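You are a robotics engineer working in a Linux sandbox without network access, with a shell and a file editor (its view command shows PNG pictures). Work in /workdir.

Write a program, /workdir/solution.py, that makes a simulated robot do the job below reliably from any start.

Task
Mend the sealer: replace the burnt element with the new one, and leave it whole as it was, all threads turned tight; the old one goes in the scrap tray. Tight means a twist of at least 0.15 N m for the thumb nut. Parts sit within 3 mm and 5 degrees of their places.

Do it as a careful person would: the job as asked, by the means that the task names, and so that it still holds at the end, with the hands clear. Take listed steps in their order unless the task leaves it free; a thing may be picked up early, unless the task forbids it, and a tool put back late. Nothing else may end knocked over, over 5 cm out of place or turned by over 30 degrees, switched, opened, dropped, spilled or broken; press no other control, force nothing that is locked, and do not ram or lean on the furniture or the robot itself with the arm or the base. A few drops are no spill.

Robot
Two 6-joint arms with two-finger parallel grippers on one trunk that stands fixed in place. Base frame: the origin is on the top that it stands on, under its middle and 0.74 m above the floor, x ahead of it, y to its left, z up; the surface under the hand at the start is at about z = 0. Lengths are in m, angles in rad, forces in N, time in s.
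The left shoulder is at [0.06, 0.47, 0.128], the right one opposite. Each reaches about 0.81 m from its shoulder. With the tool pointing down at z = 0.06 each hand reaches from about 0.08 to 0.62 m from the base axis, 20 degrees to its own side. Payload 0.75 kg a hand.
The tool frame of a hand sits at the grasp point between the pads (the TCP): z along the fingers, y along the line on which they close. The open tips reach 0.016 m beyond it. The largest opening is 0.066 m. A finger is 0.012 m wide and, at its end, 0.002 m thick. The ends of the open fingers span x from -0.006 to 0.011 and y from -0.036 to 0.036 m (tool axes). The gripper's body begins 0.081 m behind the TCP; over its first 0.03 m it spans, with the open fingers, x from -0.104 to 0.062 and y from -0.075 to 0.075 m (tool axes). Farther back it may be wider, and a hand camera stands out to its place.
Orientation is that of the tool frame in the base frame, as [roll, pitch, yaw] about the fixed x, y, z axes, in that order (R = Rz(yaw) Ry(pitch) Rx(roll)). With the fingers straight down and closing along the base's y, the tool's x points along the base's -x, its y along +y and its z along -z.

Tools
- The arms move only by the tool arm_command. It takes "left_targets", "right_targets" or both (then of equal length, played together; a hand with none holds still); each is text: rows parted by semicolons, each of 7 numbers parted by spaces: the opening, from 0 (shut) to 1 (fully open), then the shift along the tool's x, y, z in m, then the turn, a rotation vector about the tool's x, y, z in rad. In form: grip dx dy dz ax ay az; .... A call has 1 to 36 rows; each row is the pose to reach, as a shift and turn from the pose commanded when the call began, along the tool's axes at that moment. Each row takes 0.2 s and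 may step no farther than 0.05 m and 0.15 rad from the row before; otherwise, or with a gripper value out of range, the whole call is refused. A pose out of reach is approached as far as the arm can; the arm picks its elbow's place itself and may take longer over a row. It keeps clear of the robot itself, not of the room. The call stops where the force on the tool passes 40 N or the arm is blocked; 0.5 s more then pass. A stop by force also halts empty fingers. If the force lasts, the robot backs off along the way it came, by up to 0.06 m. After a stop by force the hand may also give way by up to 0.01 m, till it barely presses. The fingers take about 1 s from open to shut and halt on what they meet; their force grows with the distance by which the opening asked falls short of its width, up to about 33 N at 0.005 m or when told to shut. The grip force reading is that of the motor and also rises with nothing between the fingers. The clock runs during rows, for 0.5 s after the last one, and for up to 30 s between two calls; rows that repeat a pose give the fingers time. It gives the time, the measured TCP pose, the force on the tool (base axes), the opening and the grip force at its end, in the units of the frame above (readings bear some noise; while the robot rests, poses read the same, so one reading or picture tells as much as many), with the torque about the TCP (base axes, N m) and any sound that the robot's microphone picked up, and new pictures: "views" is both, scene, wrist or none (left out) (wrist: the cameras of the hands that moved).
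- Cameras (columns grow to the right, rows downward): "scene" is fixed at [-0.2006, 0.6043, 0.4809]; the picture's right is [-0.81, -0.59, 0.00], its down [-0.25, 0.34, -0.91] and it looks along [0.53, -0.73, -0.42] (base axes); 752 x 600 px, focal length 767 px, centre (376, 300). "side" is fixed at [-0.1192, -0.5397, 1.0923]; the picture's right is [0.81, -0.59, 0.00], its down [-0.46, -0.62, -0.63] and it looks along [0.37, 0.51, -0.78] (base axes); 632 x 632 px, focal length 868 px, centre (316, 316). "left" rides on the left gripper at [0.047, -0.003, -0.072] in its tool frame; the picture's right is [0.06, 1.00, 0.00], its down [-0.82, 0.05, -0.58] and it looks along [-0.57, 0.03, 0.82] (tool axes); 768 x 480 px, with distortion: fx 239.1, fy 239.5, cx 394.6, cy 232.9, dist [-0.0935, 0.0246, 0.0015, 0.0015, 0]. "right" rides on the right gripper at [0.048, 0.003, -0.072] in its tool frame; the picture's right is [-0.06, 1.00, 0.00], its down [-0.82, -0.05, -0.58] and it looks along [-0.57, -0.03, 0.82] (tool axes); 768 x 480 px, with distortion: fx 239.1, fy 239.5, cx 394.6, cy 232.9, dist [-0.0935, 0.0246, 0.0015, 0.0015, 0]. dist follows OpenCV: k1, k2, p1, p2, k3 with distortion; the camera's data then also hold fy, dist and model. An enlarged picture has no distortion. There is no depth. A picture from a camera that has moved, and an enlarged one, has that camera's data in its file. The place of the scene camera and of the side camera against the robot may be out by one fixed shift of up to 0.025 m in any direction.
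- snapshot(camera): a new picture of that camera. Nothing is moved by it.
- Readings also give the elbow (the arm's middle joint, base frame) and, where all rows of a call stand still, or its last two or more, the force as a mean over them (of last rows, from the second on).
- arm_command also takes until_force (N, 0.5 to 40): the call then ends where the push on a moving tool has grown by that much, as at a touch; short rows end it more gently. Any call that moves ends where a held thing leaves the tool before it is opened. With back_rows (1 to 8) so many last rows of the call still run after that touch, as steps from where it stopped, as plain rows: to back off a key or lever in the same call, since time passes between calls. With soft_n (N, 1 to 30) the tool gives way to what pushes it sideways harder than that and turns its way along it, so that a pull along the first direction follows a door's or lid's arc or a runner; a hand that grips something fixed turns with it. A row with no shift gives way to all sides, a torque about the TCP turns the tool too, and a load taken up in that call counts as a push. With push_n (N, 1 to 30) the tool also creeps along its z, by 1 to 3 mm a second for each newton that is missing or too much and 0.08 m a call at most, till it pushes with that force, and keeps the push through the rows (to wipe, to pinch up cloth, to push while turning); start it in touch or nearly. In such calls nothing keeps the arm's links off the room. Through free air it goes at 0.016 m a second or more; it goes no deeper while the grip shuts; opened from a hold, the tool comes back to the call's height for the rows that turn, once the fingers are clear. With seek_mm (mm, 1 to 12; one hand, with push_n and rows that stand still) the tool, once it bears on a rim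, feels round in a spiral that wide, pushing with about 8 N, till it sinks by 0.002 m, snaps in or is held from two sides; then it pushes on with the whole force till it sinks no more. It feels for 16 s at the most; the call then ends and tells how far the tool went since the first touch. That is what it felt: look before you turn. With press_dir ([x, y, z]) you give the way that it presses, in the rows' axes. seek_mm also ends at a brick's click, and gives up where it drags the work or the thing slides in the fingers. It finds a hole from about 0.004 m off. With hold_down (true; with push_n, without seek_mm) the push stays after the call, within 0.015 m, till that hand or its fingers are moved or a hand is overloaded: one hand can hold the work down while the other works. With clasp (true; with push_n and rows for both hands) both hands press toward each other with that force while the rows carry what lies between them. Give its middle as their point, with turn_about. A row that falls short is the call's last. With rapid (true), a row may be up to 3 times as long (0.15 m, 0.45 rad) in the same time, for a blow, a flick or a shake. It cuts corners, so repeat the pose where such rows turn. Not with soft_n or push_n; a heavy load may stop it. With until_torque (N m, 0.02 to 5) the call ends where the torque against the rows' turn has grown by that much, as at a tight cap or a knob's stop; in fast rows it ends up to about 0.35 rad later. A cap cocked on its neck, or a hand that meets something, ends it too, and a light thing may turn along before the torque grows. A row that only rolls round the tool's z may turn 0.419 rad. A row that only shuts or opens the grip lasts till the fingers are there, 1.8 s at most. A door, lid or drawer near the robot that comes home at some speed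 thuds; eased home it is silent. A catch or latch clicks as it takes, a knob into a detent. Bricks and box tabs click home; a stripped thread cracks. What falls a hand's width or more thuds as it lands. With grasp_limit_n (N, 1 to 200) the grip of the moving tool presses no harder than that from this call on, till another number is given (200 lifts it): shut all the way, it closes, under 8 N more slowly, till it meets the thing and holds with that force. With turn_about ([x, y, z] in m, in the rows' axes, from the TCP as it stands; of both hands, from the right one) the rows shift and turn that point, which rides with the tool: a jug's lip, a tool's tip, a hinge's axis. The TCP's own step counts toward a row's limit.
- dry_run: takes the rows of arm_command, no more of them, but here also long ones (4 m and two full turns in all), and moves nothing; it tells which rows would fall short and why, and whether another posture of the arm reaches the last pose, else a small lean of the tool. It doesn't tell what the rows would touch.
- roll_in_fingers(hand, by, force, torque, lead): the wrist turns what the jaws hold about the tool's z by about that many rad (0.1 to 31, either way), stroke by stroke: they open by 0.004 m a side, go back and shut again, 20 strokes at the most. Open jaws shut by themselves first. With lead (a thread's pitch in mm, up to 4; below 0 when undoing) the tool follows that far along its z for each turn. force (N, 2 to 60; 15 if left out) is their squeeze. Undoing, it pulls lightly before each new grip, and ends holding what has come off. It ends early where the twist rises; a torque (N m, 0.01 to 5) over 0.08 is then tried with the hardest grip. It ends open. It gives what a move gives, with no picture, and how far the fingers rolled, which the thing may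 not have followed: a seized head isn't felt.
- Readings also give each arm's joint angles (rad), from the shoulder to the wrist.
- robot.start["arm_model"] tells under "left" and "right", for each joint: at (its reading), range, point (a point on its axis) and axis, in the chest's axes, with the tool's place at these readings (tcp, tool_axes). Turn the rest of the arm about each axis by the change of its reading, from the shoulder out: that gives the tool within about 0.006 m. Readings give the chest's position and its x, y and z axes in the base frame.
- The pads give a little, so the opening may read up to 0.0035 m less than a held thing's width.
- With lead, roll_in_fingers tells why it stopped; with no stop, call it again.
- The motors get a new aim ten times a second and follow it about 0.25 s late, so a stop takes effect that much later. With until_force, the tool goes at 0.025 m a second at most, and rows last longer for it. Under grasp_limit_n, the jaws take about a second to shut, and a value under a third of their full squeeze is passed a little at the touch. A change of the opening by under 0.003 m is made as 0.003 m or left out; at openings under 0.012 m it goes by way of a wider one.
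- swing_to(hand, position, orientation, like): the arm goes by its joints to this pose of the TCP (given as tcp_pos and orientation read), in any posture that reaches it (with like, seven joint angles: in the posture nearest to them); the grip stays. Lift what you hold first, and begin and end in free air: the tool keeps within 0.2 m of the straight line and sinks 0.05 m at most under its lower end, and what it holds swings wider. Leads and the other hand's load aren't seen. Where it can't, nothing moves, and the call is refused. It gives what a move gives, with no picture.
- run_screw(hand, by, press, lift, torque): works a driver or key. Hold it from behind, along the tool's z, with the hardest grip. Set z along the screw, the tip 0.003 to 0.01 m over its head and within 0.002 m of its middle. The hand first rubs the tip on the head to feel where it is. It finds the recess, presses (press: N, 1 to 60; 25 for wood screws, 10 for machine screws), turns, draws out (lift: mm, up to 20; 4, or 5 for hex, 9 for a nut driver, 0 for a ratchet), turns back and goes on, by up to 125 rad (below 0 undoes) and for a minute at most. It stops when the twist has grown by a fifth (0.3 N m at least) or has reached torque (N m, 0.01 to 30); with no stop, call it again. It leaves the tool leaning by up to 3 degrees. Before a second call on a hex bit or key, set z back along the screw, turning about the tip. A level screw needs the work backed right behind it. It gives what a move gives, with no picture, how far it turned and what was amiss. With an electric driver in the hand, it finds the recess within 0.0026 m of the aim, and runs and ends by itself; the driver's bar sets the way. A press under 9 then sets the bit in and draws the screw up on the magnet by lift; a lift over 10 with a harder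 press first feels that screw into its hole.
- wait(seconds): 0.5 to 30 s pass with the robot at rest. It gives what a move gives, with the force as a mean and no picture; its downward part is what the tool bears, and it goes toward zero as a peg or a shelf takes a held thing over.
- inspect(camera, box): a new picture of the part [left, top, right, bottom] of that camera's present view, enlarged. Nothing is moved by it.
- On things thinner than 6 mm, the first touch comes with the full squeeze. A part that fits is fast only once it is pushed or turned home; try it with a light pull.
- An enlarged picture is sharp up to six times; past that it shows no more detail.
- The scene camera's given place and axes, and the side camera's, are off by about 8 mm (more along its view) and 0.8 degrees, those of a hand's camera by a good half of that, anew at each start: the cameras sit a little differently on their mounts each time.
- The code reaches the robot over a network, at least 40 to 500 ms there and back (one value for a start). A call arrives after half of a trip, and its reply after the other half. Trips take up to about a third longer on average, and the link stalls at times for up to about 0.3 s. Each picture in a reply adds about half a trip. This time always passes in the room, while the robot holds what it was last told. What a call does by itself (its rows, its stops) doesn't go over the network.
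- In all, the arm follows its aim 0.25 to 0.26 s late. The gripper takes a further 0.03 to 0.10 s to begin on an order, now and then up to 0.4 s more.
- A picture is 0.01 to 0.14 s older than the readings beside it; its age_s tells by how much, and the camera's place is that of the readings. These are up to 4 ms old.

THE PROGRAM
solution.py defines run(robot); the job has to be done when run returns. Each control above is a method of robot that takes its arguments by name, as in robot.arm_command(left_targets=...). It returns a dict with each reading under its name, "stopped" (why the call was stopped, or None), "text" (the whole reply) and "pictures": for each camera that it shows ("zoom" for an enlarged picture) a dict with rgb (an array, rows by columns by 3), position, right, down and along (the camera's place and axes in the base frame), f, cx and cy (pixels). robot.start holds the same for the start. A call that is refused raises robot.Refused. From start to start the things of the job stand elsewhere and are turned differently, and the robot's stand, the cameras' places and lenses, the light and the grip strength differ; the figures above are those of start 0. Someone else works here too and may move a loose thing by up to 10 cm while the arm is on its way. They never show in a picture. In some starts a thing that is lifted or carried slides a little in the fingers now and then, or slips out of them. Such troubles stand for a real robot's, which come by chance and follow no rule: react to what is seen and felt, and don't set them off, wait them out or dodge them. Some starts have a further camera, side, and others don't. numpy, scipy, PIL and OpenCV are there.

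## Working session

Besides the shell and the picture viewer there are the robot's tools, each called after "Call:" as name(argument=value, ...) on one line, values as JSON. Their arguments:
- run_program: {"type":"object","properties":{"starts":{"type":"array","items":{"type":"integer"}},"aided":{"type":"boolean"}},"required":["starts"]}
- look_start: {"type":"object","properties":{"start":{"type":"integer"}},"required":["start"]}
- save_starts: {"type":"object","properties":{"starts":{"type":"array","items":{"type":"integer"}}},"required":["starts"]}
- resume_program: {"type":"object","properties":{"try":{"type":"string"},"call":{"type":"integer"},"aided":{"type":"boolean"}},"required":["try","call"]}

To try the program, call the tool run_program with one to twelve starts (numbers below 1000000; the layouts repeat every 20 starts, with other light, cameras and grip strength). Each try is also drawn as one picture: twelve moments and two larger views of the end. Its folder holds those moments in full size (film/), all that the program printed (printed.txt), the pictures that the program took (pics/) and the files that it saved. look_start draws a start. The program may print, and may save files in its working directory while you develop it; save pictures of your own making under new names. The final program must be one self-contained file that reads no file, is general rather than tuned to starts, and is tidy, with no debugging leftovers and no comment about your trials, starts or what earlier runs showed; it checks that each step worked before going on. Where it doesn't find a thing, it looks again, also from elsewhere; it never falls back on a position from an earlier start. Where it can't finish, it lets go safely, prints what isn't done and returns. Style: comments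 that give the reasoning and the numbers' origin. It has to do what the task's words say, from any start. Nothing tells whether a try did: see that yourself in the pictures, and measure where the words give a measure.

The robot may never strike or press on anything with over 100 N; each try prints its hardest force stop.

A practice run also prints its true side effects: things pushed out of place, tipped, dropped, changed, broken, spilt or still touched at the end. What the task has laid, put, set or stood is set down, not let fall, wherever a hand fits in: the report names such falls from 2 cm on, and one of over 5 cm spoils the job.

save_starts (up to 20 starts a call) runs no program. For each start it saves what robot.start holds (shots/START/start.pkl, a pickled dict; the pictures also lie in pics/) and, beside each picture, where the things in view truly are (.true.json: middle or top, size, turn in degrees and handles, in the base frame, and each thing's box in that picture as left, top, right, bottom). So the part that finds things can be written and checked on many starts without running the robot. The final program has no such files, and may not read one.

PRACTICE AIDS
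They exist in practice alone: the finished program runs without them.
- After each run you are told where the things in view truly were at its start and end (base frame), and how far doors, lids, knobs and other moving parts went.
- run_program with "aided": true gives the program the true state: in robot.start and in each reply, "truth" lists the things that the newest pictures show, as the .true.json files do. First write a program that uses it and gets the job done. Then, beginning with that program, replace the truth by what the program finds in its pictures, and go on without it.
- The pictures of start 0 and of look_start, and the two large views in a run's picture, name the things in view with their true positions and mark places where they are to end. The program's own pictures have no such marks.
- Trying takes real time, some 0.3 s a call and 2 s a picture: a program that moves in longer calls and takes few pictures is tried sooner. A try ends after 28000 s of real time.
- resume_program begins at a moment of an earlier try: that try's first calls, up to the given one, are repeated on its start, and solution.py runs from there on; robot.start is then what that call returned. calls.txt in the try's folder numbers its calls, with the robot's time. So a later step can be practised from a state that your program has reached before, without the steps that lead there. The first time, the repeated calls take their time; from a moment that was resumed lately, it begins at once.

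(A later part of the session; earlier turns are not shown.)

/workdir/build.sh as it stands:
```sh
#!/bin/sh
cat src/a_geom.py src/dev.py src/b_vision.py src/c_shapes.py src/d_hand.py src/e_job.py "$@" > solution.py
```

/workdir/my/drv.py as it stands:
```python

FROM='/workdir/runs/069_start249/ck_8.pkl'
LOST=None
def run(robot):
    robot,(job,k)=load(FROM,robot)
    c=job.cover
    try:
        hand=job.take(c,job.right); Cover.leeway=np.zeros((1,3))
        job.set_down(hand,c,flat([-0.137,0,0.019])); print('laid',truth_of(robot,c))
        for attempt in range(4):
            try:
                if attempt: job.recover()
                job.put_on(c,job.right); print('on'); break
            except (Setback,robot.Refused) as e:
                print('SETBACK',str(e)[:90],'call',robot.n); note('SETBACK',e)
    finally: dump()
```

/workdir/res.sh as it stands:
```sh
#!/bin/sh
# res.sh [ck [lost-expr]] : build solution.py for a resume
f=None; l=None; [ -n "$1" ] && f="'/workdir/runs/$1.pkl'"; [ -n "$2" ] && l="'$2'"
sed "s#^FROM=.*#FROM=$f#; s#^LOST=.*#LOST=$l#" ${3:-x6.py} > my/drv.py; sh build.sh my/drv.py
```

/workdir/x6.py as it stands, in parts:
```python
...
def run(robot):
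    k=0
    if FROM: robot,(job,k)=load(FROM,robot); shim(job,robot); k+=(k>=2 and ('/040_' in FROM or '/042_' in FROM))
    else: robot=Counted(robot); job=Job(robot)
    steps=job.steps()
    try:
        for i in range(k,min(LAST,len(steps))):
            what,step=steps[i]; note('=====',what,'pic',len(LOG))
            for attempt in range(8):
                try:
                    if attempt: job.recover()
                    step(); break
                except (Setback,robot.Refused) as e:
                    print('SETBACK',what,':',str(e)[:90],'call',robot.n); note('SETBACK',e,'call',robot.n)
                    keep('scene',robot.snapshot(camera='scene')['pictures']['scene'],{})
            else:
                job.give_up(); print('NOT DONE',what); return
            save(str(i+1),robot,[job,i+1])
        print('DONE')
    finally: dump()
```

Call:
run_program(starts=[500,529,557,564,585,611,634,656,679,693])

```text
start 500: the program ran to its end; ended at 1004 s after 584 calls; force stops 5, the hardest at 53 N; side effects: sp sealer was pushed out of place; picture: runs/073_start500/film.png
truly, at the start (base frame, m): new element middle [0.432, 0.025, 0.021], turned -100.0 degrees; element cover middle [0.278, -0.015, 0.067], turned -90.0 degrees; thumb nut middle [0.263, 0.055, 0.07], turned -90.0 degrees; thumb nut middle [0.263, -0.085, 0.07], turned -90.0 degrees; burnt element middle [0.297, -0.015, 0.069], turned -90.0 degrees; scrap top [0.327, 0.225, 0.004], turned -90.0 degrees; spare sealer arm middle [0.297, -0.3, 0.25], turned to 125.0 degrees (shut 0.0, open 125.0); spare sealer middle [0.291, -0.04, 0.056], turned -90.0 degrees; scrap tray middle [0.327, 0.225, 0.013], turned -90.0 degrees; element rest middle [0.432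, 0.025, 0.008], turned -100.0 degrees; leaflet middle [0.591, -0.052, 0.133], turned -91.0 degrees; bottle cap middle [0.237, 0.455, 0.011], turned 90.0 degrees; refill bottle middle [0.327, 0.515, 0.07], turned -168.0 degrees; refill bottle middle [0.412, 0.515, 0.07], turned -121.0 degrees; bottle cap middle [0.237, 0.515, 0.011], turned 90.0 degrees; refill bottle middle [0.327, 0.6, 0.07], turned 98.0 degrees
truly, at the end (base frame, m): new element middle [0.432, 0.025, 0.021], turned -100.0 degrees; element cover middle [0.125, 0.022, 0.067], turned -67.0 degrees; thumb nut middle [0.083, 0.079, 0.075], turned 83.0 degrees; thumb nut middle [0.131, -0.227, 0.009], turned -142.0 degrees; burnt element middle [0.142, 0.028, 0.069], turned -67.0 degrees; scrap top [0.327, 0.225, 0.004], turned -90.0 degrees; spare sealer arm middle [0.248, -0.223, 0.259], turned to 120.4 degrees (shut 0.0, open 125.0); spare sealer middle [0.146, 0.003, 0.056], turned -67.0 degrees; bottle cap middle [0.237, 0.455, 0.011], turned 90.0 degrees; scrap tray middle [0.327, 0.225, 0.013], turned -90.0 degrees; refill bottle middle [0.327, 0.515, 0.07], turned -168.0 degrees; bottle cap middle [0.237, 0.515, 0.011], turned 90.0 degrees; refill bottle middle [0.412, 0.515, 0.07], turned -121.0 degrees; bottle cap middle [0.237, 0.575, 0.011], turned 90.0 degrees; refill bottle middle [0.327, 0.6, 0.07], turned 98.0 degrees; bottle cap middle [0.237, 0.635, 0.011], turned 90.0 degrees
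truly, parts that move: spare sealer arm turns from 0 (shut) to 125 (open) degrees: 125 at the start, 120.4 to 125 on the way, 120.4 at the end
nd was stopped in row 6 (right hand): the force on the tool passed its limit at 40 N (the readings are from after the stop); the commanded pose is now the measured one.
Could not take off the thumb nut at the front: the right hand was stopped in row 4 (right hand): the held thing left the tool; the commanded pose is now the measured one.
Could not take off the thumb nut at the front: the right hand was stopped in row 5 (right hand): the held thing left the tool; the commanded pose is now the measured one.
Could not take off the cover: the right hand was stopped in row 6 (right hand): the force on the tool passed its limit at 40 N (the readings are from after the stop); the commanded pose is now the measured one.
Could not take off the cover: the right hand was stopped in row 4 (right hand): the held thing left the tool; the commanded pose is now the measured one.
Could not take off the cover: the right hand was stopped in row 5 (right hand): the held thing left the tool; the commanded pose is now the measured one.
Could not take off the cover: the right hand was stopped in row 5 (right hand): the force on the tool passed its limit at 40 N (the readings are from after the stop); the commanded pose is now the measured one.
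Could not take off the cover: the right hand was stopped in row 4 (right hand): the held thing left the tool; the commanded pose is now the measured one.
Could not take off the cover: the right hand was stopped in row 4 (right hand): the held thing left the tool; the commanded pose is now the measured one.
Could not take off the cover: the right hand is held up.
Could not take off the cover: the right hand was stopped in row 1 (right hand): the held thing left the tool; the commanded pose is now the measured one.
Could not take off the cover: the right hand was stopped in row 5 (right hand): the held thing left the tool; the commanded pose is now the measured one.
Could not take off the cover: the right hand was stopped in row 4 (right hand): the held thing left the tool; the commanded pose is now the measured one.
Could not take off the cover: the right hand is held up.
Could not take off the cover: the right hand was stopped in row 5 (right hand): the held thing left the tool; the commanded pose is now the measured one.
Not done: take off the cover; put the burnt element in the scrap tray; put in the new element; put the cover back; screw the thumb nut at the front back on; screw the thumb nut at the hinge back on; take the hands clear.

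start 529: the program ran to its end; ended at 877 s after 495 calls; force stops 1, the hardest at 50 N; side effects: sp sealer was pushed out of place; picture: runs/073_start529/film.png
truly, at the start (base frame, m): new element middle [0.372, -0.149, 0.021], turned -84.0 degrees; element cover middle [0.228, -0.065, 0.067], turned -90.0 degrees; thumb nut middle [0.213, 0.005, 0.07], turned -90.0 degrees; thumb nut middle [0.213, -0.135, 0.07], turned -90.0 degrees; burnt element middle [0.247, -0.065, 0.069], turned -90.0 degrees; scrap top [0.277, 0.175, 0.004], turned -90.0 degrees; spare sealer arm middle [0.247, -0.35, 0.25], turned to 125.0 degrees (shut 0.0, open 125.0); spare sealer middle [0.241, -0.09, 0.056], turned -90.0 degrees; leaflet middle [0.531, -0.06, 0.133], turned -94.0 degrees; scrap tray middle [0.277, 0.175, 0.013], turned -90.0 degrees; element rest middle [0.372, -0.149, 0.008], turned -84.0 degrees; refill bottle middle [0.362, 0.465, 0.07], turned -121.0 degrees; bottle cap middle [0.187, 0.405, 0.011], turned 90.0 degrees; refill bottle middle [0.277, 0.465, 0.07], turned -168.0 degrees
truly, at the end (base frame, m): new element middle [0.345, -0.177, 0.079], turned -136.0 degrees; element cover middle [0.334, -0.162, 0.077], turned -136.0 degrees; thumb nut middle [0.371, -0.103, 0.082], turned 173.0 degrees; thumb nut middle [0.156, -0.302, 0.009], turned -24.0 degrees; burnt element middle [0.274, 0.171, 0.009], turned 1.0 degrees; scrap top [0.277, 0.168, 0.004], turned -89.0 degrees; spare sealer arm middle [0.138, -0.367, 0.255], turned to 120.6 degrees (shut 0.0, open 125.0); bottle cap middle [0.187, 0.405, 0.011], turned 90.0 degrees; spare sealer middle [0.324, -0.189, 0.065], turned -136.0 degrees; scrap tray middle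 [0.277, 0.168, 0.013], turned -89.0 degrees; refill bottle middle [0.277, 0.465, 0.07], turned -168.0 degrees; bottle cap middle [0.187, 0.465, 0.011], turned 90.0 degrees; element rest middle [0.372, -0.148, 0.008], turned -84.0 degrees; bottle cap middle [0.187, 0.525, 0.011], turned 90.0 degrees; refill bottle middle [0.362, 0.465, 0.07], turned -121.0 degrees; refill bottle middle [0.277, 0.55, 0.07], turned 98.0 degrees
truly, parts that move: spare sealer arm turns from 0 (shut) to 125 (open) degrees: 125 at the start, 119.8 to 125 on the way, 120.6 at the end
Could not take off the cover: the right hand was stopped in row 10 (right hand): the held thing left the tool; the commanded pose is now the measured one.
Could not screw the thumb nut at the hinge back on: the thumb nut at the hinge is not where it was.
Could not screw the thumb nut at the hinge back on: the right hand was kept short of its goal.
Could not screw the thumb nut at the hinge back on: the right hand was kept short of its goal.
Could not screw the thumb nut at the hinge back on: the right hand was kept short of its goal.
Could not screw the thumb nut at the hinge back on: the right hand was kept short of its goal.
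Could not screw the thumb nut at the hinge back on: the right hand was stopped in row 17 (right hand): the force on the tool passed its limit at 50 N (the readings are from after the stop); the commanded pose is now the measured one.
Could not screw the thumb nut at the hinge back on: the right hand was stopped in row 15 (right hand): the arm was blocked (upper arm on something outside); the commanded pose is now the measured one.
Could not screw the thumb nut at the hinge back on: the right hand was stopped in row 3 (right hand): the arm was blocked (upper arm on something outside); the commanded pose is now the measured one.
Could not screw the thumb nut at the hinge back on: the right hand was stopped in row 3 (right hand): the arm was blocked (upper arm on something outside); the commanded pose is now the measured one.
Could not screw the thumb nut at the hinge back on: the right hand was stopped in row 3 (right hand): the arm was blocked (upper arm on something outside); the commanded pose is now the measured one.
Could not screw the thumb nut at the hinge back on: the right hand was stopped in row 3 (right hand): the arm was blocked (upper arm on something outside); the commanded pose is now the measured one.
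Could not screw the thumb nut at the hinge back on: the right hand was stopped in row 3 (right hand): the arm was blocked (upper arm on something outside); the commanded pose is now the measured one.
While stopping: the right hand was stopped in row 3 (right hand): the arm was blocked (upper arm on something outside); the commanded pose is now the measured one.
Not done: screw the thumb nut at the hinge back on; take the hands clear.

start 557: the program ran to its end; ended at 1725 s after 1053 calls; force stops 0; side effects: none; picture: runs/073_start557/film.png
truly, at the start (base frame, m): new element middle [0.336, -0.011, 0.021], turned -86.0 degrees; element cover middle [0.228, -0.065, 0.067], turned -90.0 degrees; thumb nut middle [0.213, 0.005, 0.07], turned -90.0 degrees; thumb nut middle [0.213, -0.135, 0.07], turned -90.0 degrees; burnt element middle [0.247, -0.065, 0.069], turned -90.0 degrees; scrap top [0.277, 0.175, 0.004], turned -90.0 degrees; spare sealer arm middle [0.247, -0.35, 0.25], turned to 125.0 degrees (shut 0.0, open 125.0); scrap tray middle [0.277, 0.175, 0.013], turned -90.0 degrees; element rest middle [0.336, -0.011, 0.008], turned -86.0 degrees; spare sealer middle [0.241, -0.09, 0.056], turned -90.0 degrees; leaflet middle [0.528, -0.137, 0.133], turned -85.0 degrees; refill bottle middle [0.362, 0.465, 0.07], turned -121.0 degrees; bottle cap middle [0.187, 0.405, 0.011], turned 90.0 degrees; refill bottle middle [0.277, 0.465, 0.07], turned -168.0 degrees; bottle cap middle [0.187, 0.465, 0.011], turned 90.0 degrees
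truly, at the end (base frame, m): new element middle [0.246, -0.065, 0.069], turned -89.0 degrees; element cover middle [0.227, -0.066, 0.067], turned -89.0 degrees; thumb nut middle [0.21, 0.004, 0.07], turned -151.0 degrees; thumb nut middle [0.212, -0.136, 0.07], turned -130.0 degrees; burnt element middle [0.278, 0.176, 0.009], turned 0.0 degrees; scrap top [0.277, 0.175, 0.004], turned -90.0 degrees; spare sealer arm middle [0.248, -0.351, 0.25], turned to 125.0 degrees (shut 0.0, open 125.0); spare sealer middle [0.239, -0.091, 0.056], turned -89.0 degrees; bottle cap middle [0.187, 0.405, 0.011], turned 90.0 degrees; scrap tray middle [0.277, 0.175, 0.013], turned -90.0 degrees; bottle cap middle [0.187, 0.465, 0.011], turned 90.0 degrees; refill bottle middle [0.277, 0.465, 0.07], turned -168.0 degrees; bottle cap middle [0.187, 0.525, 0.011], turned 90.0 degrees; refill bottle middle [0.362, 0.465, 0.07], turned -121.0 degrees; refill bottle middle [0.277, 0.55, 0.07], turned 98.0 degrees; element rest middle [0.337, -0.011, 0.008], turned -86.0 degrees
truly, parts that move: spare sealer arm turns from 0 (shut) to 125 (open) degrees: 125 at the start, 125 to 125 on the way, 125 at the end
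Could not put the burnt element in the scrap tray: the left hand was stopped in row 3 (left hand): the held thing left the tool; the commanded pose is now the measured one.
Could not screw the thumb nut at the front back on: the thumb nut at the front does not go on.
Could not screw the thumb nut at the front back on: the thumb nut at the front is not where it was.
Could not screw the thumb nut at the front back on: the fingers missed the thumb nut at the front.
Could not screw the thumb nut at the front back on: the fingers missed the thumb nut at the front.
Could not screw the thumb nut at the front back on: the fingers do not get round the thumb nut at the front.
Could not screw the thumb nut at the front back on: the fingers missed the thumb nut at the front.
Could not screw the thumb nut at the front back on: the fingers missed the thumb nut at the front.
Could not screw the thumb nut at the front back on: the fingers missed the thumb nut at the front.
Could not screw the thumb nut at the front back on: the fingers missed the thumb nut at the front.
Could not screw the thumb nut at the front back on: the fingers missed the thumb nut at the front.
Could not screw the thumb nut at the front back on: the fingers missed the thumb nut at the front.
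The sealer is mended.

start 564: the program ran to its end; ended at 1171 s after 557 calls; force stops 0; side effects: none; picture: runs/073_start564/film.png
truly, at the start (base frame, m): new element middle [0.418, -0.107, 0.021], turned -97.0 degrees; element cover middle [0.278, -0.065, 0.067], turned -90.0 degrees; thumb nut middle [0.263, 0.005, 0.07], turned -90.0 degrees; thumb nut middle [0.263, -0.135, 0.07], turned -90.0 degrees; burnt element middle [0.297, -0.065, 0.069], turned -90.0 degrees; scrap top [0.327, 0.175, 0.004], turned -90.0 degrees; spare sealer arm middle [0.297, -0.35, 0.25], turned to 125.0 degrees (shut 0.0, open 125.0); spare sealer middle [0.291, -0.09, 0.056], turned -90.0 degrees; element rest middle [0.418, -0.107, 0.008], turned -97.0 degrees; scrap tray middle [0.327, 0.175, 0.013], turned -90.0 degrees; leaflet middle [0.573, -0.133, 0.133], turned -93.0 degrees; bottle cap middle [0.237, 0.405, 0.011], turned 90.0 degrees; refill bottle middle [0.327, 0.465, 0.07], turned -168.0 degrees
truly, at the end (base frame, m): new element middle [0.296, -0.065, 0.069], turned -90.0 degrees; element cover middle [0.279, -0.064, 0.067], turned -90.0 degrees; thumb nut middle [0.263, 0.005, 0.07], turned -119.0 degrees; thumb nut middle [0.263, -0.135, 0.07], turned -146.0 degrees; burnt element middle [0.328, 0.171, 0.009], turned 2.0 degrees; scrap top [0.327, 0.168, 0.004], turned -89.0 degrees; spare sealer arm middle [0.297, -0.35, 0.25], turned to 125.0 degrees (shut 0.0, open 125.0); spare sealer middle [0.291, -0.09, 0.056], turned -90.0 degrees; bottle cap middle [0.237, 0.405, 0.011], turned 90.0 degrees; scrap tray middle [0.327, 0.168, 0.013], turned -89.0 degrees; refill bottle middle [0.327, 0.465, 0.07], turned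 -168.0 degrees; bottle cap middle [0.237, 0.465, 0.011], turned 90.0 degrees; element rest middle [0.418, -0.107, 0.008], turned -97.0 degrees; bottle cap middle [0.237, 0.525, 0.011], turned 90.0 degrees; refill bottle middle [0.412, 0.465, 0.07], turned -121.0 degrees; refill bottle middle [0.327, 0.55, 0.07], turned 98.0 degrees
truly, parts that move: spare sealer arm turns from 0 (shut) to 125 (open) degrees: 125 at the start, 125 to 125 on the way, 125 at the end
Could not take off the thumb nut at the front: the right hand was stopped in row 3 (right hand): the held thing left the tool; the commanded pose is now the measured one.
Could not take off the thumb nut at the front: the thumb nut at the front is not where it was.
Could not put the cover back: the right hand was stopped in row 7 (right hand): the held thing left the tool; the commanded pose is now the measured one.
The sealer is mended.

start 585: the program ran to its end; ended at 873 s after 514 calls; force stops 0; side effects: none; picture: runs/073_start585/film.png
truly, at the start (base frame, m): new element middle [0.466, -0.035, 0.021], turned -93.0 degrees; element cover middle [0.278, -0.065, 0.067], turned -90.0 degrees; thumb nut middle [0.263, 0.005, 0.07], turned -90.0 degrees; thumb nut middle [0.263, -0.135, 0.07], turned -90.0 degrees; burnt element middle [0.297, -0.065, 0.069], turned -90.0 degrees; scrap top [0.327, 0.175, 0.004], turned -90.0 degrees; spare sealer arm middle [0.297, -0.35, 0.25], turned to 125.0 degrees (shut 0.0, open 125.0); spare sealer middle [0.291, -0.09, 0.056], turned -90.0 degrees; scrap tray middle [0.327, 0.175, 0.013], turned -90.0 degrees; element rest middle [0.466, -0.035, 0.008], turned -93.0 degrees; leaflet middle [0.617, -0.201, 0.133],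 turned -89.0 degrees; bottle cap middle [0.237, 0.405, 0.011], turned 90.0 degrees; refill bottle middle [0.327, 0.465, 0.07], turned -168.0 degrees; refill bottle middle [0.412, 0.465, 0.07], turned -121.0 degrees
truly, at the end (base frame, m): new element middle [0.296, -0.065, 0.069], turned -90.0 degrees; element cover middle [0.278, -0.065, 0.067], turned -90.0 degrees; thumb nut middle [0.262, 0.005, 0.07], turned 13.0 degrees; thumb nut middle [0.262, -0.135, 0.07], turned -121.0 degrees; burnt element middle [0.328, 0.176, 0.009], turned 0.0 degrees; scrap top [0.327, 0.175, 0.004], turned -90.0 degrees; spare sealer arm middle [0.297, -0.35, 0.25], turned to 125.0 degrees (shut 0.0, open 125.0); spare sealer middle [0.29, -0.09, 0.056], turned -90.0 degrees; bottle cap middle [0.237, 0.405, 0.011], turned 90.0 degrees; scrap tray middle [0.327, 0.175, 0.013], turned -90.0 degrees; refill bottle middle [0.327, 0.465, 0.07], turned -168.0 degrees; bottle cap middle [0.237, 0.465, 0.011], turned 90.0 degrees; refill bottle middle [0.412, 0.465, 0.07], turned -121.0 degrees; bottle cap middle [0.237, 0.525, 0.011], turned 90.0 degrees; refill bottle middle [0.327, 0.55, 0.07], turned 98.0 degrees; bottle cap middle [0.237, 0.585, 0.011], turned 90.0 degrees
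truly, parts that move: spare sealer arm turns from 0 (shut) to 125 (open) degrees: 125 at the start, 125 to 125 on the way, 125 at the end
The sealer is mended.

start 611: the program ran to its end; ended at 892 s after 568 calls; force stops 0; side effects: none; picture: runs/073_start611/film.png
truly, at the start (base frame, m): new element middle [0.384, 0.044, 0.021], turned -94.0 degrees; element cover middle [0.278, -0.015, 0.067], turned -90.0 degrees; thumb nut middle [0.263, 0.055, 0.07], turned -90.0 degrees; thumb nut middle [0.263, -0.085, 0.07], turned -90.0 degrees; burnt element middle [0.297, -0.015, 0.069], turned -90.0 degrees; scrap top [0.327, 0.225, 0.004], turned -90.0 degrees; spare sealer arm middle [0.297, -0.3, 0.25], turned to 125.0 degrees (shut 0.0, open 125.0); spare sealer middle [0.291, -0.04, 0.056], turned -90.0 degrees; scrap tray middle [0.327, 0.225, 0.013], turned -90.0 degrees; element rest middle [0.384, 0.044, 0.008], turned -94.0 degrees; leaflet middle [0.629, -0.072, 0.133], turned -86.0 degrees; bottle cap middle [0.237, 0.455, 0.011], turned 90.0 degrees; refill bottle middle [0.327, 0.515, 0.07], turned -168.0 degrees; refill bottle middle [0.412, 0.515, 0.07], turned -121.0 degrees; bottle cap middle [0.237, 0.515, 0.011], turned 90.0 degrees
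truly, at the end (base frame, m): new element middle [0.295, -0.015, 0.069], turned -89.0 degrees; element cover middle [0.277, -0.015, 0.067], turned -90.0 degrees; thumb nut middle [0.26, 0.054, 0.07], turned -50.0 degrees; thumb nut middle [0.262, -0.086, 0.07], turned -124.0 degrees; burnt element middle [0.327, 0.219, 0.009], turned 0.0 degrees; scrap top [0.327, 0.217, 0.004], turned -90.0 degrees; spare sealer arm middle [0.298, -0.3, 0.25], turned to 125.0 degrees (shut 0.0, open 125.0); spare sealer middle [0.289, -0.04, 0.056], turned -89.0 degrees; bottle cap middle [0.237, 0.455, 0.011], turned 90.0 degrees; scrap tray middle [0.327, 0.217, 0.013], turned -90.0 degrees; refill bottle middle [0.327, 0.515, 0.07], turned -168.0 degrees; bottle cap middle [0.237, 0.515, 0.011], turned 90.0 degrees; bottle cap middle [0.237, 0.575, 0.011], turned 90.0 degrees; refill bottle middle [0.412, 0.515, 0.07], turned -121.0 degrees; refill bottle middle [0.327, 0.6, 0.07], turned 98.0 degrees; element rest middle [0.384, 0.044, 0.008], turned -94.0 degrees
truly, parts that move: spare sealer arm turns from 0 (shut) to 125 (open) degrees: 125 at the start, 125 to 125 on the way, 125 at the end
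The sealer is mended.

start 634: the program ran to its end; ended at 417 s after 220 calls; force stops 14, the hardest at 40 N; side effects: sp sealer was pushed out of place; sp nut0 is still touched; picture: runs/073_start634/film.png
truly, at the start (base frame, m): new element middle [0.387, -0.095, 0.021], turned -96.0 degrees; element cover middle [0.278, -0.015, 0.067], turned -90.0 degrees; thumb nut middle [0.263, 0.055, 0.07], turned -90.0 degrees; thumb nut middle [0.263, -0.085, 0.07], turned -90.0 degrees; burnt element middle [0.297, -0.015, 0.069], turned -90.0 degrees; scrap top [0.327, 0.225, 0.004], turned -90.0 degrees; spare sealer arm middle [0.297, -0.3, 0.25], turned to 125.0 degrees (shut 0.0, open 125.0); spare sealer middle [0.291, -0.04, 0.056], turned -90.0 degrees; scrap tray middle [0.327, 0.225, 0.013], turned -90.0 degrees; element rest middle [0.387, -0.095, 0.008], turned -96.0 degrees; leaflet middle [0.602, -0.028, 0.133], turned -99.0 degrees; bottle cap middle [0.237, 0.455, 0.011], turned 90.0 degrees; refill bottle middle [0.327, 0.515, 0.07], turned -168.0 degrees; refill bottle middle [0.412, 0.515, 0.07], turned -121.0 degrees; bottle cap middle [0.237, 0.515, 0.011], turned 90.0 degrees
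truly, at the end (base frame, m): new element middle [0.387, -0.095, 0.021], turned -96.0 degrees; element cover middle [0.255, -0.045, 0.084], turned -67.0 degrees; thumb nut middle [0.217, 0.016, 0.098], turned 119.0 degrees; thumb nut middle [0.178, -0.156, 0.009], turned -21.0 degrees; burnt element middle [0.271, -0.038, 0.077], turned -67.0 degrees; scrap top [0.327, 0.225, 0.004], turned -90.0 degrees; spare sealer middle [0.27, -0.065, 0.068], turned -67.0 degrees; element rest middle [0.387, -0.095, 0.008], turned -96.0 degrees; bottle cap middle [0.237, 0.455, 0.011], turned 90.0 degrees; scrap tray middle [0.327, 0.225, 0.013], turned -90.0 degrees; refill bottle middle [0.327, 0.515, 0.07], turned -168.0 degrees; bottle cap middle [0.237, 0.515, 0.011], turned 90.0 degrees; refill bottle middle [0.412, 0.515, 0.07], turned -121.0 degrees; bottle cap middle [0.237, 0.575, 0.011], turned 90.0 degrees; refill bottle middle [0.327, 0.6, 0.07], turned 98.0 degrees; leaflet middle [0.602, -0.028, 0.133], turned -99.0 degrees
truly, parts that move: spare sealer arm turns from 0 (shut) to 125 (open) degrees: 125 at the start, 121.2 to 125 on the way, 121.2 at the end
ol passed its limit at 40 N (the readings are from after the stop); the commanded pose is now the measured one.
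Could not take off the thumb nut at the front: the right hand was stopped in row 3 (right hand): the force on the tool passed its limit at 40 N (the readings are from after the stop); the commanded pose is now the measured one.
Could not take off the thumb nut at the front: the right hand was stopped in row 7 (right hand): the force on the tool passed its limit at 40 N (the readings are from after the stop); the commanded pose is now the measured one.
Could not take off the thumb nut at the front: the right hand was stopped in row 4 (right hand): the held thing left the tool; the commanded pose is now the measured one.
Could not take off the thumb nut at the front: the right hand was stopped in row 6 (right hand): the force on the tool passed its limit at 40 N (the readings are from after the stop); the commanded pose is now the measured one.
Could not take off the thumb nut at the front: the right hand was stopped in row 6 (right hand): the force on the tool passed its limit at 40 N (the readings are from after the stop); the commanded pose is now the measured one.
Could not take off the thumb nut at the front: the right hand was stopped in row 5 (right hand): the force on the tool passed its limit at 40 N (the readings are from after the stop); the commanded pose is now the measured one.
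Could not take off the thumb nut at the front: the right hand was stopped in row 5 (right hand): the force on the tool passed its limit at 40 N (the readings are from after the stop); the commanded pose is now the measured one.
While stopping: the right hand was stopped in row 5 (right hand): the force on the tool passed its limit at 40 N (the readings are from after the stop); the commanded pose is now the measured one.
While stopping: the right hand was stopped in row 5 (right hand): the force on the tool passed its limit at 40 N (the readings are from after the stop); the commanded pose is now the measured one.
While stopping: the right hand was stopped in row 5 (right hand): the force on the tool passed its limit at 40 N (the readings are from after the stop); the commanded pose is now the measured one.
Not done: take off the thumb nut at the front; take off the cover; put the burnt element in the scrap tray; put in the new element; put the cover back; screw the thumb nut at the front back on; screw the thumb nut at the hinge back on; take the hands clear.

start 656: the program ran to its end; ended at 872 s after 537 calls; force stops 0; side effects: none; picture: runs/073_start656/film.png
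truly, at the start (base frame, m): new element middle [0.422, -0.157, 0.021], turned -106.0 degrees; element cover middle [0.278, -0.065, 0.067], turned -90.0 degrees; thumb nut middle [0.263, 0.005, 0.07], turned -90.0 degrees; thumb nut middle [0.263, -0.135, 0.07], turned -90.0 degrees; burnt element middle [0.297, -0.065, 0.069], turned -90.0 degrees; scrap top [0.327, 0.175, 0.004], turned -90.0 degrees; spare sealer arm middle [0.297, -0.35, 0.25], turned to 125.0 degrees (shut 0.0, open 125.0); scrap tray middle [0.327, 0.175, 0.013], turned -90.0 degrees; spare sealer middle [0.291, -0.09, 0.056], turned -90.0 degrees; element rest middle [0.422, -0.157, 0.008], turned -106.0 degrees; leaflet middle [0.627, -0.027, 0.133], turned -94.0 degrees; bottle cap middle [0.237, 0.405, 0.011], turned 90.0 degrees; refill bottle middle [0.327, 0.465, 0.07], turned -168.0 degrees; refill bottle middle [0.412, 0.465, 0.07], turned -121.0 degrees; bottle cap middle [0.237, 0.465, 0.011], turned 90.0 degrees
truly, at the end (base frame, m): new element middle [0.295, -0.065, 0.069], turned -90.0 degrees; element cover middle [0.277, -0.065, 0.067], turned -89.0 degrees; thumb nut middle [0.26, 0.004, 0.07], turned -58.0 degrees; thumb nut middle [0.262, -0.136, 0.07], turned -115.0 degrees; burnt element middle [0.328, 0.183, 0.009], turned 0.0 degrees; scrap top [0.327, 0.182, 0.004], turned -91.0 degrees; spare sealer arm middle [0.298, -0.35, 0.25], turned to 125.0 degrees (shut 0.0, open 125.0); spare sealer middle [0.289, -0.09, 0.056], turned -89.0 degrees; bottle cap middle [0.237, 0.405, 0.011], turned 90.0 degrees; scrap tray middle [0.327, 0.182, 0.013], turned -91.0 degrees; refill bottle middle [0.327, 0.465, 0.07], turned -168.0 degrees; bottle cap middle [0.237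, 0.465, 0.011], turned 90.0 degrees; element rest middle [0.422, -0.157, 0.008], turned -106.0 degrees; bottle cap middle [0.237, 0.525, 0.011], turned 90.0 degrees; refill bottle middle [0.412, 0.465, 0.07], turned -121.0 degrees; refill bottle middle [0.327, 0.55, 0.07], turned 98.0 degrees
truly, parts that move: spare sealer arm turns from 0 (shut) to 125 (open) degrees: 125 at the start, 125 to 125 on the way, 125 at the end
The sealer is mended.

start 679: the program ran to its end; ended at 832 s after 516 calls; force stops 0; side effects: none; picture: runs/073_start679/film.png
truly, at the start (base frame, m): new element middle [0.396, -0.136, 0.021], turned -76.0 degrees; element cover middle [0.278, -0.065, 0.067], turned -90.0 degrees; thumb nut middle [0.263, 0.005, 0.07], turned -90.0 degrees; thumb nut middle [0.263, -0.135, 0.07], turned -90.0 degrees; burnt element middle [0.297, -0.065, 0.069], turned -90.0 degrees; scrap top [0.327, 0.175, 0.004], turned -90.0 degrees; spare sealer arm middle [0.297, -0.35, 0.25], turned to 125.0 degrees (shut 0.0, open 125.0); spare sealer middle [0.291, -0.09, 0.056], turned -90.0 degrees; scrap tray middle [0.327, 0.175, 0.013], turned -90.0 degrees; element rest middle [0.396, -0.136, 0.008], turned -76.0 degrees; leaflet middle [0.589, -0.226, 0.133], turned -89.0 degrees; bottle cap middle [0.237, 0.405, 0.011], turned 90.0 degrees; refill bottle middle [0.327, 0.465, 0.07], turned -168.0 degrees; refill bottle middle [0.412, 0.465, 0.07], turned -121.0 degrees; bottle cap middle [0.237, 0.465, 0.011], turned 90.0 degrees
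truly, at the end (base frame, m): new element middle [0.294, -0.066, 0.069], turned -89.0 degrees; element cover middle [0.277, -0.065, 0.067], turned -89.0 degrees; thumb nut middle [0.259, 0.004, 0.07], turned -119.0 degrees; thumb nut middle [0.262, -0.136, 0.07], turned -139.0 degrees; burnt element middle [0.329, 0.177, 0.009], turned 0.0 degrees; scrap top [0.327, 0.175, 0.004], turned -90.0 degrees; spare sealer arm middle [0.299, -0.35, 0.25], turned to 125.0 degrees (shut 0.0, open 125.0); spare sealer middle [0.289, -0.09, 0.056], turned -89.0 degrees; bottle cap middle [0.237, 0.405, 0.011], turned 90.0 degrees; scrap tray middle [0.327, 0.175, 0.013], turned -90.0 degrees; bottle cap middle [0.237, 0.465, 0.011], turned 90.0 degrees; refill bottle middle [0.327, 0.465, 0.07], turned -168.0 degrees; element rest middle [0.397, -0.136, 0.008], turned -75.0 degrees; bottle cap middle [0.237, 0.525, 0.011], turned 90.0 degrees; refill bottle middle [0.412, 0.465, 0.07], turned -121.0 degrees; refill bottle middle [0.327, 0.55, 0.07], turned 98.0 degrees
truly, parts that move: spare sealer arm turns from 0 (shut) to 125 (open) degrees: 125 at the start, 125 to 125 on the way, 125 at the end
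The sealer is mended.

start 693: the program ran to its end; ended at 846 s after 510 calls; force stops 0; side effects: none; picture: runs/073_start693/film.png
truly, at the start (base frame, m): new element middle [0.426, -0.037, 0.021], turned -71.0 degrees; element cover middle [0.278, -0.065, 0.067], turned -90.0 degrees; thumb nut middle [0.263, 0.005, 0.07], turned -90.0 degrees; thumb nut middle [0.263, -0.135, 0.07], turned -90.0 degrees; scrap top [0.327, 0.175, 0.004], turned -90.0 degrees; spare sealer arm middle [0.297, -0.35, 0.25], turned to 125.0 degrees (shut 0.0, open 125.0); spare sealer middle [0.291, -0.09, 0.056], turned -90.0 degrees; scrap tray middle [0.327, 0.175, 0.013], turned -90.0 degrees; element rest middle [0.426, -0.037, 0.008], turned -71.0 degrees; leaflet middle [0.623, -0.126, 0.133], turned -93.0 degrees; bottle cap middle [0.237, 0.405, 0.011], turned 90.0 degrees; refill bottle middle [0.327, 0.465, 0.07], turned -168.0 degrees; refill bottle middle [0.412, 0.465, 0.07], turned -121.0 degrees; bottle cap middle [0.237, 0.465, 0.011], turned 90.0 degrees
truly, at the end (base frame, m): new element middle [0.295, -0.065, 0.069], turned -89.0 degrees; element cover middle [0.277, -0.064, 0.067], turned -89.0 degrees; thumb nut middle [0.26, 0.004, 0.07], turned -50.0 degrees; thumb nut middle [0.262, -0.136, 0.07], turned -117.0 degrees; burnt element middle [0.329, 0.184, 0.009], turned -1.0 degrees; scrap top [0.327, 0.182, 0.004], turned -90.0 degrees; spare sealer arm middle [0.299, -0.35, 0.25], turned to 125.0 degrees (shut 0.0, open 125.0); spare sealer middle [0.289, -0.09, 0.056], turned -89.0 degrees; bottle cap middle [0.237, 0.405, 0.011], turned 90.0 degrees; scrap tray middle [0.327, 0.182, 0.013], turned -90.0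 degrees; refill bottle middle [0.327, 0.465, 0.07], turned -168.0 degrees; bottle cap middle [0.237, 0.465, 0.011], turned 90.0 degrees; bottle cap middle [0.237, 0.525, 0.011], turned 90.0 degrees; refill bottle middle [0.412, 0.465, 0.07], turned -121.0 degrees; refill bottle middle [0.327, 0.55, 0.07], turned 98.0 degrees; element rest middle [0.426, -0.037, 0.008], turned -71.0 degrees
truly, parts that move: spare sealer arm turns from 0 (shut) to 125 (open) degrees: 125 at the start, 125 to 125 on the way, 125 at the end
The sealer is mended.
```

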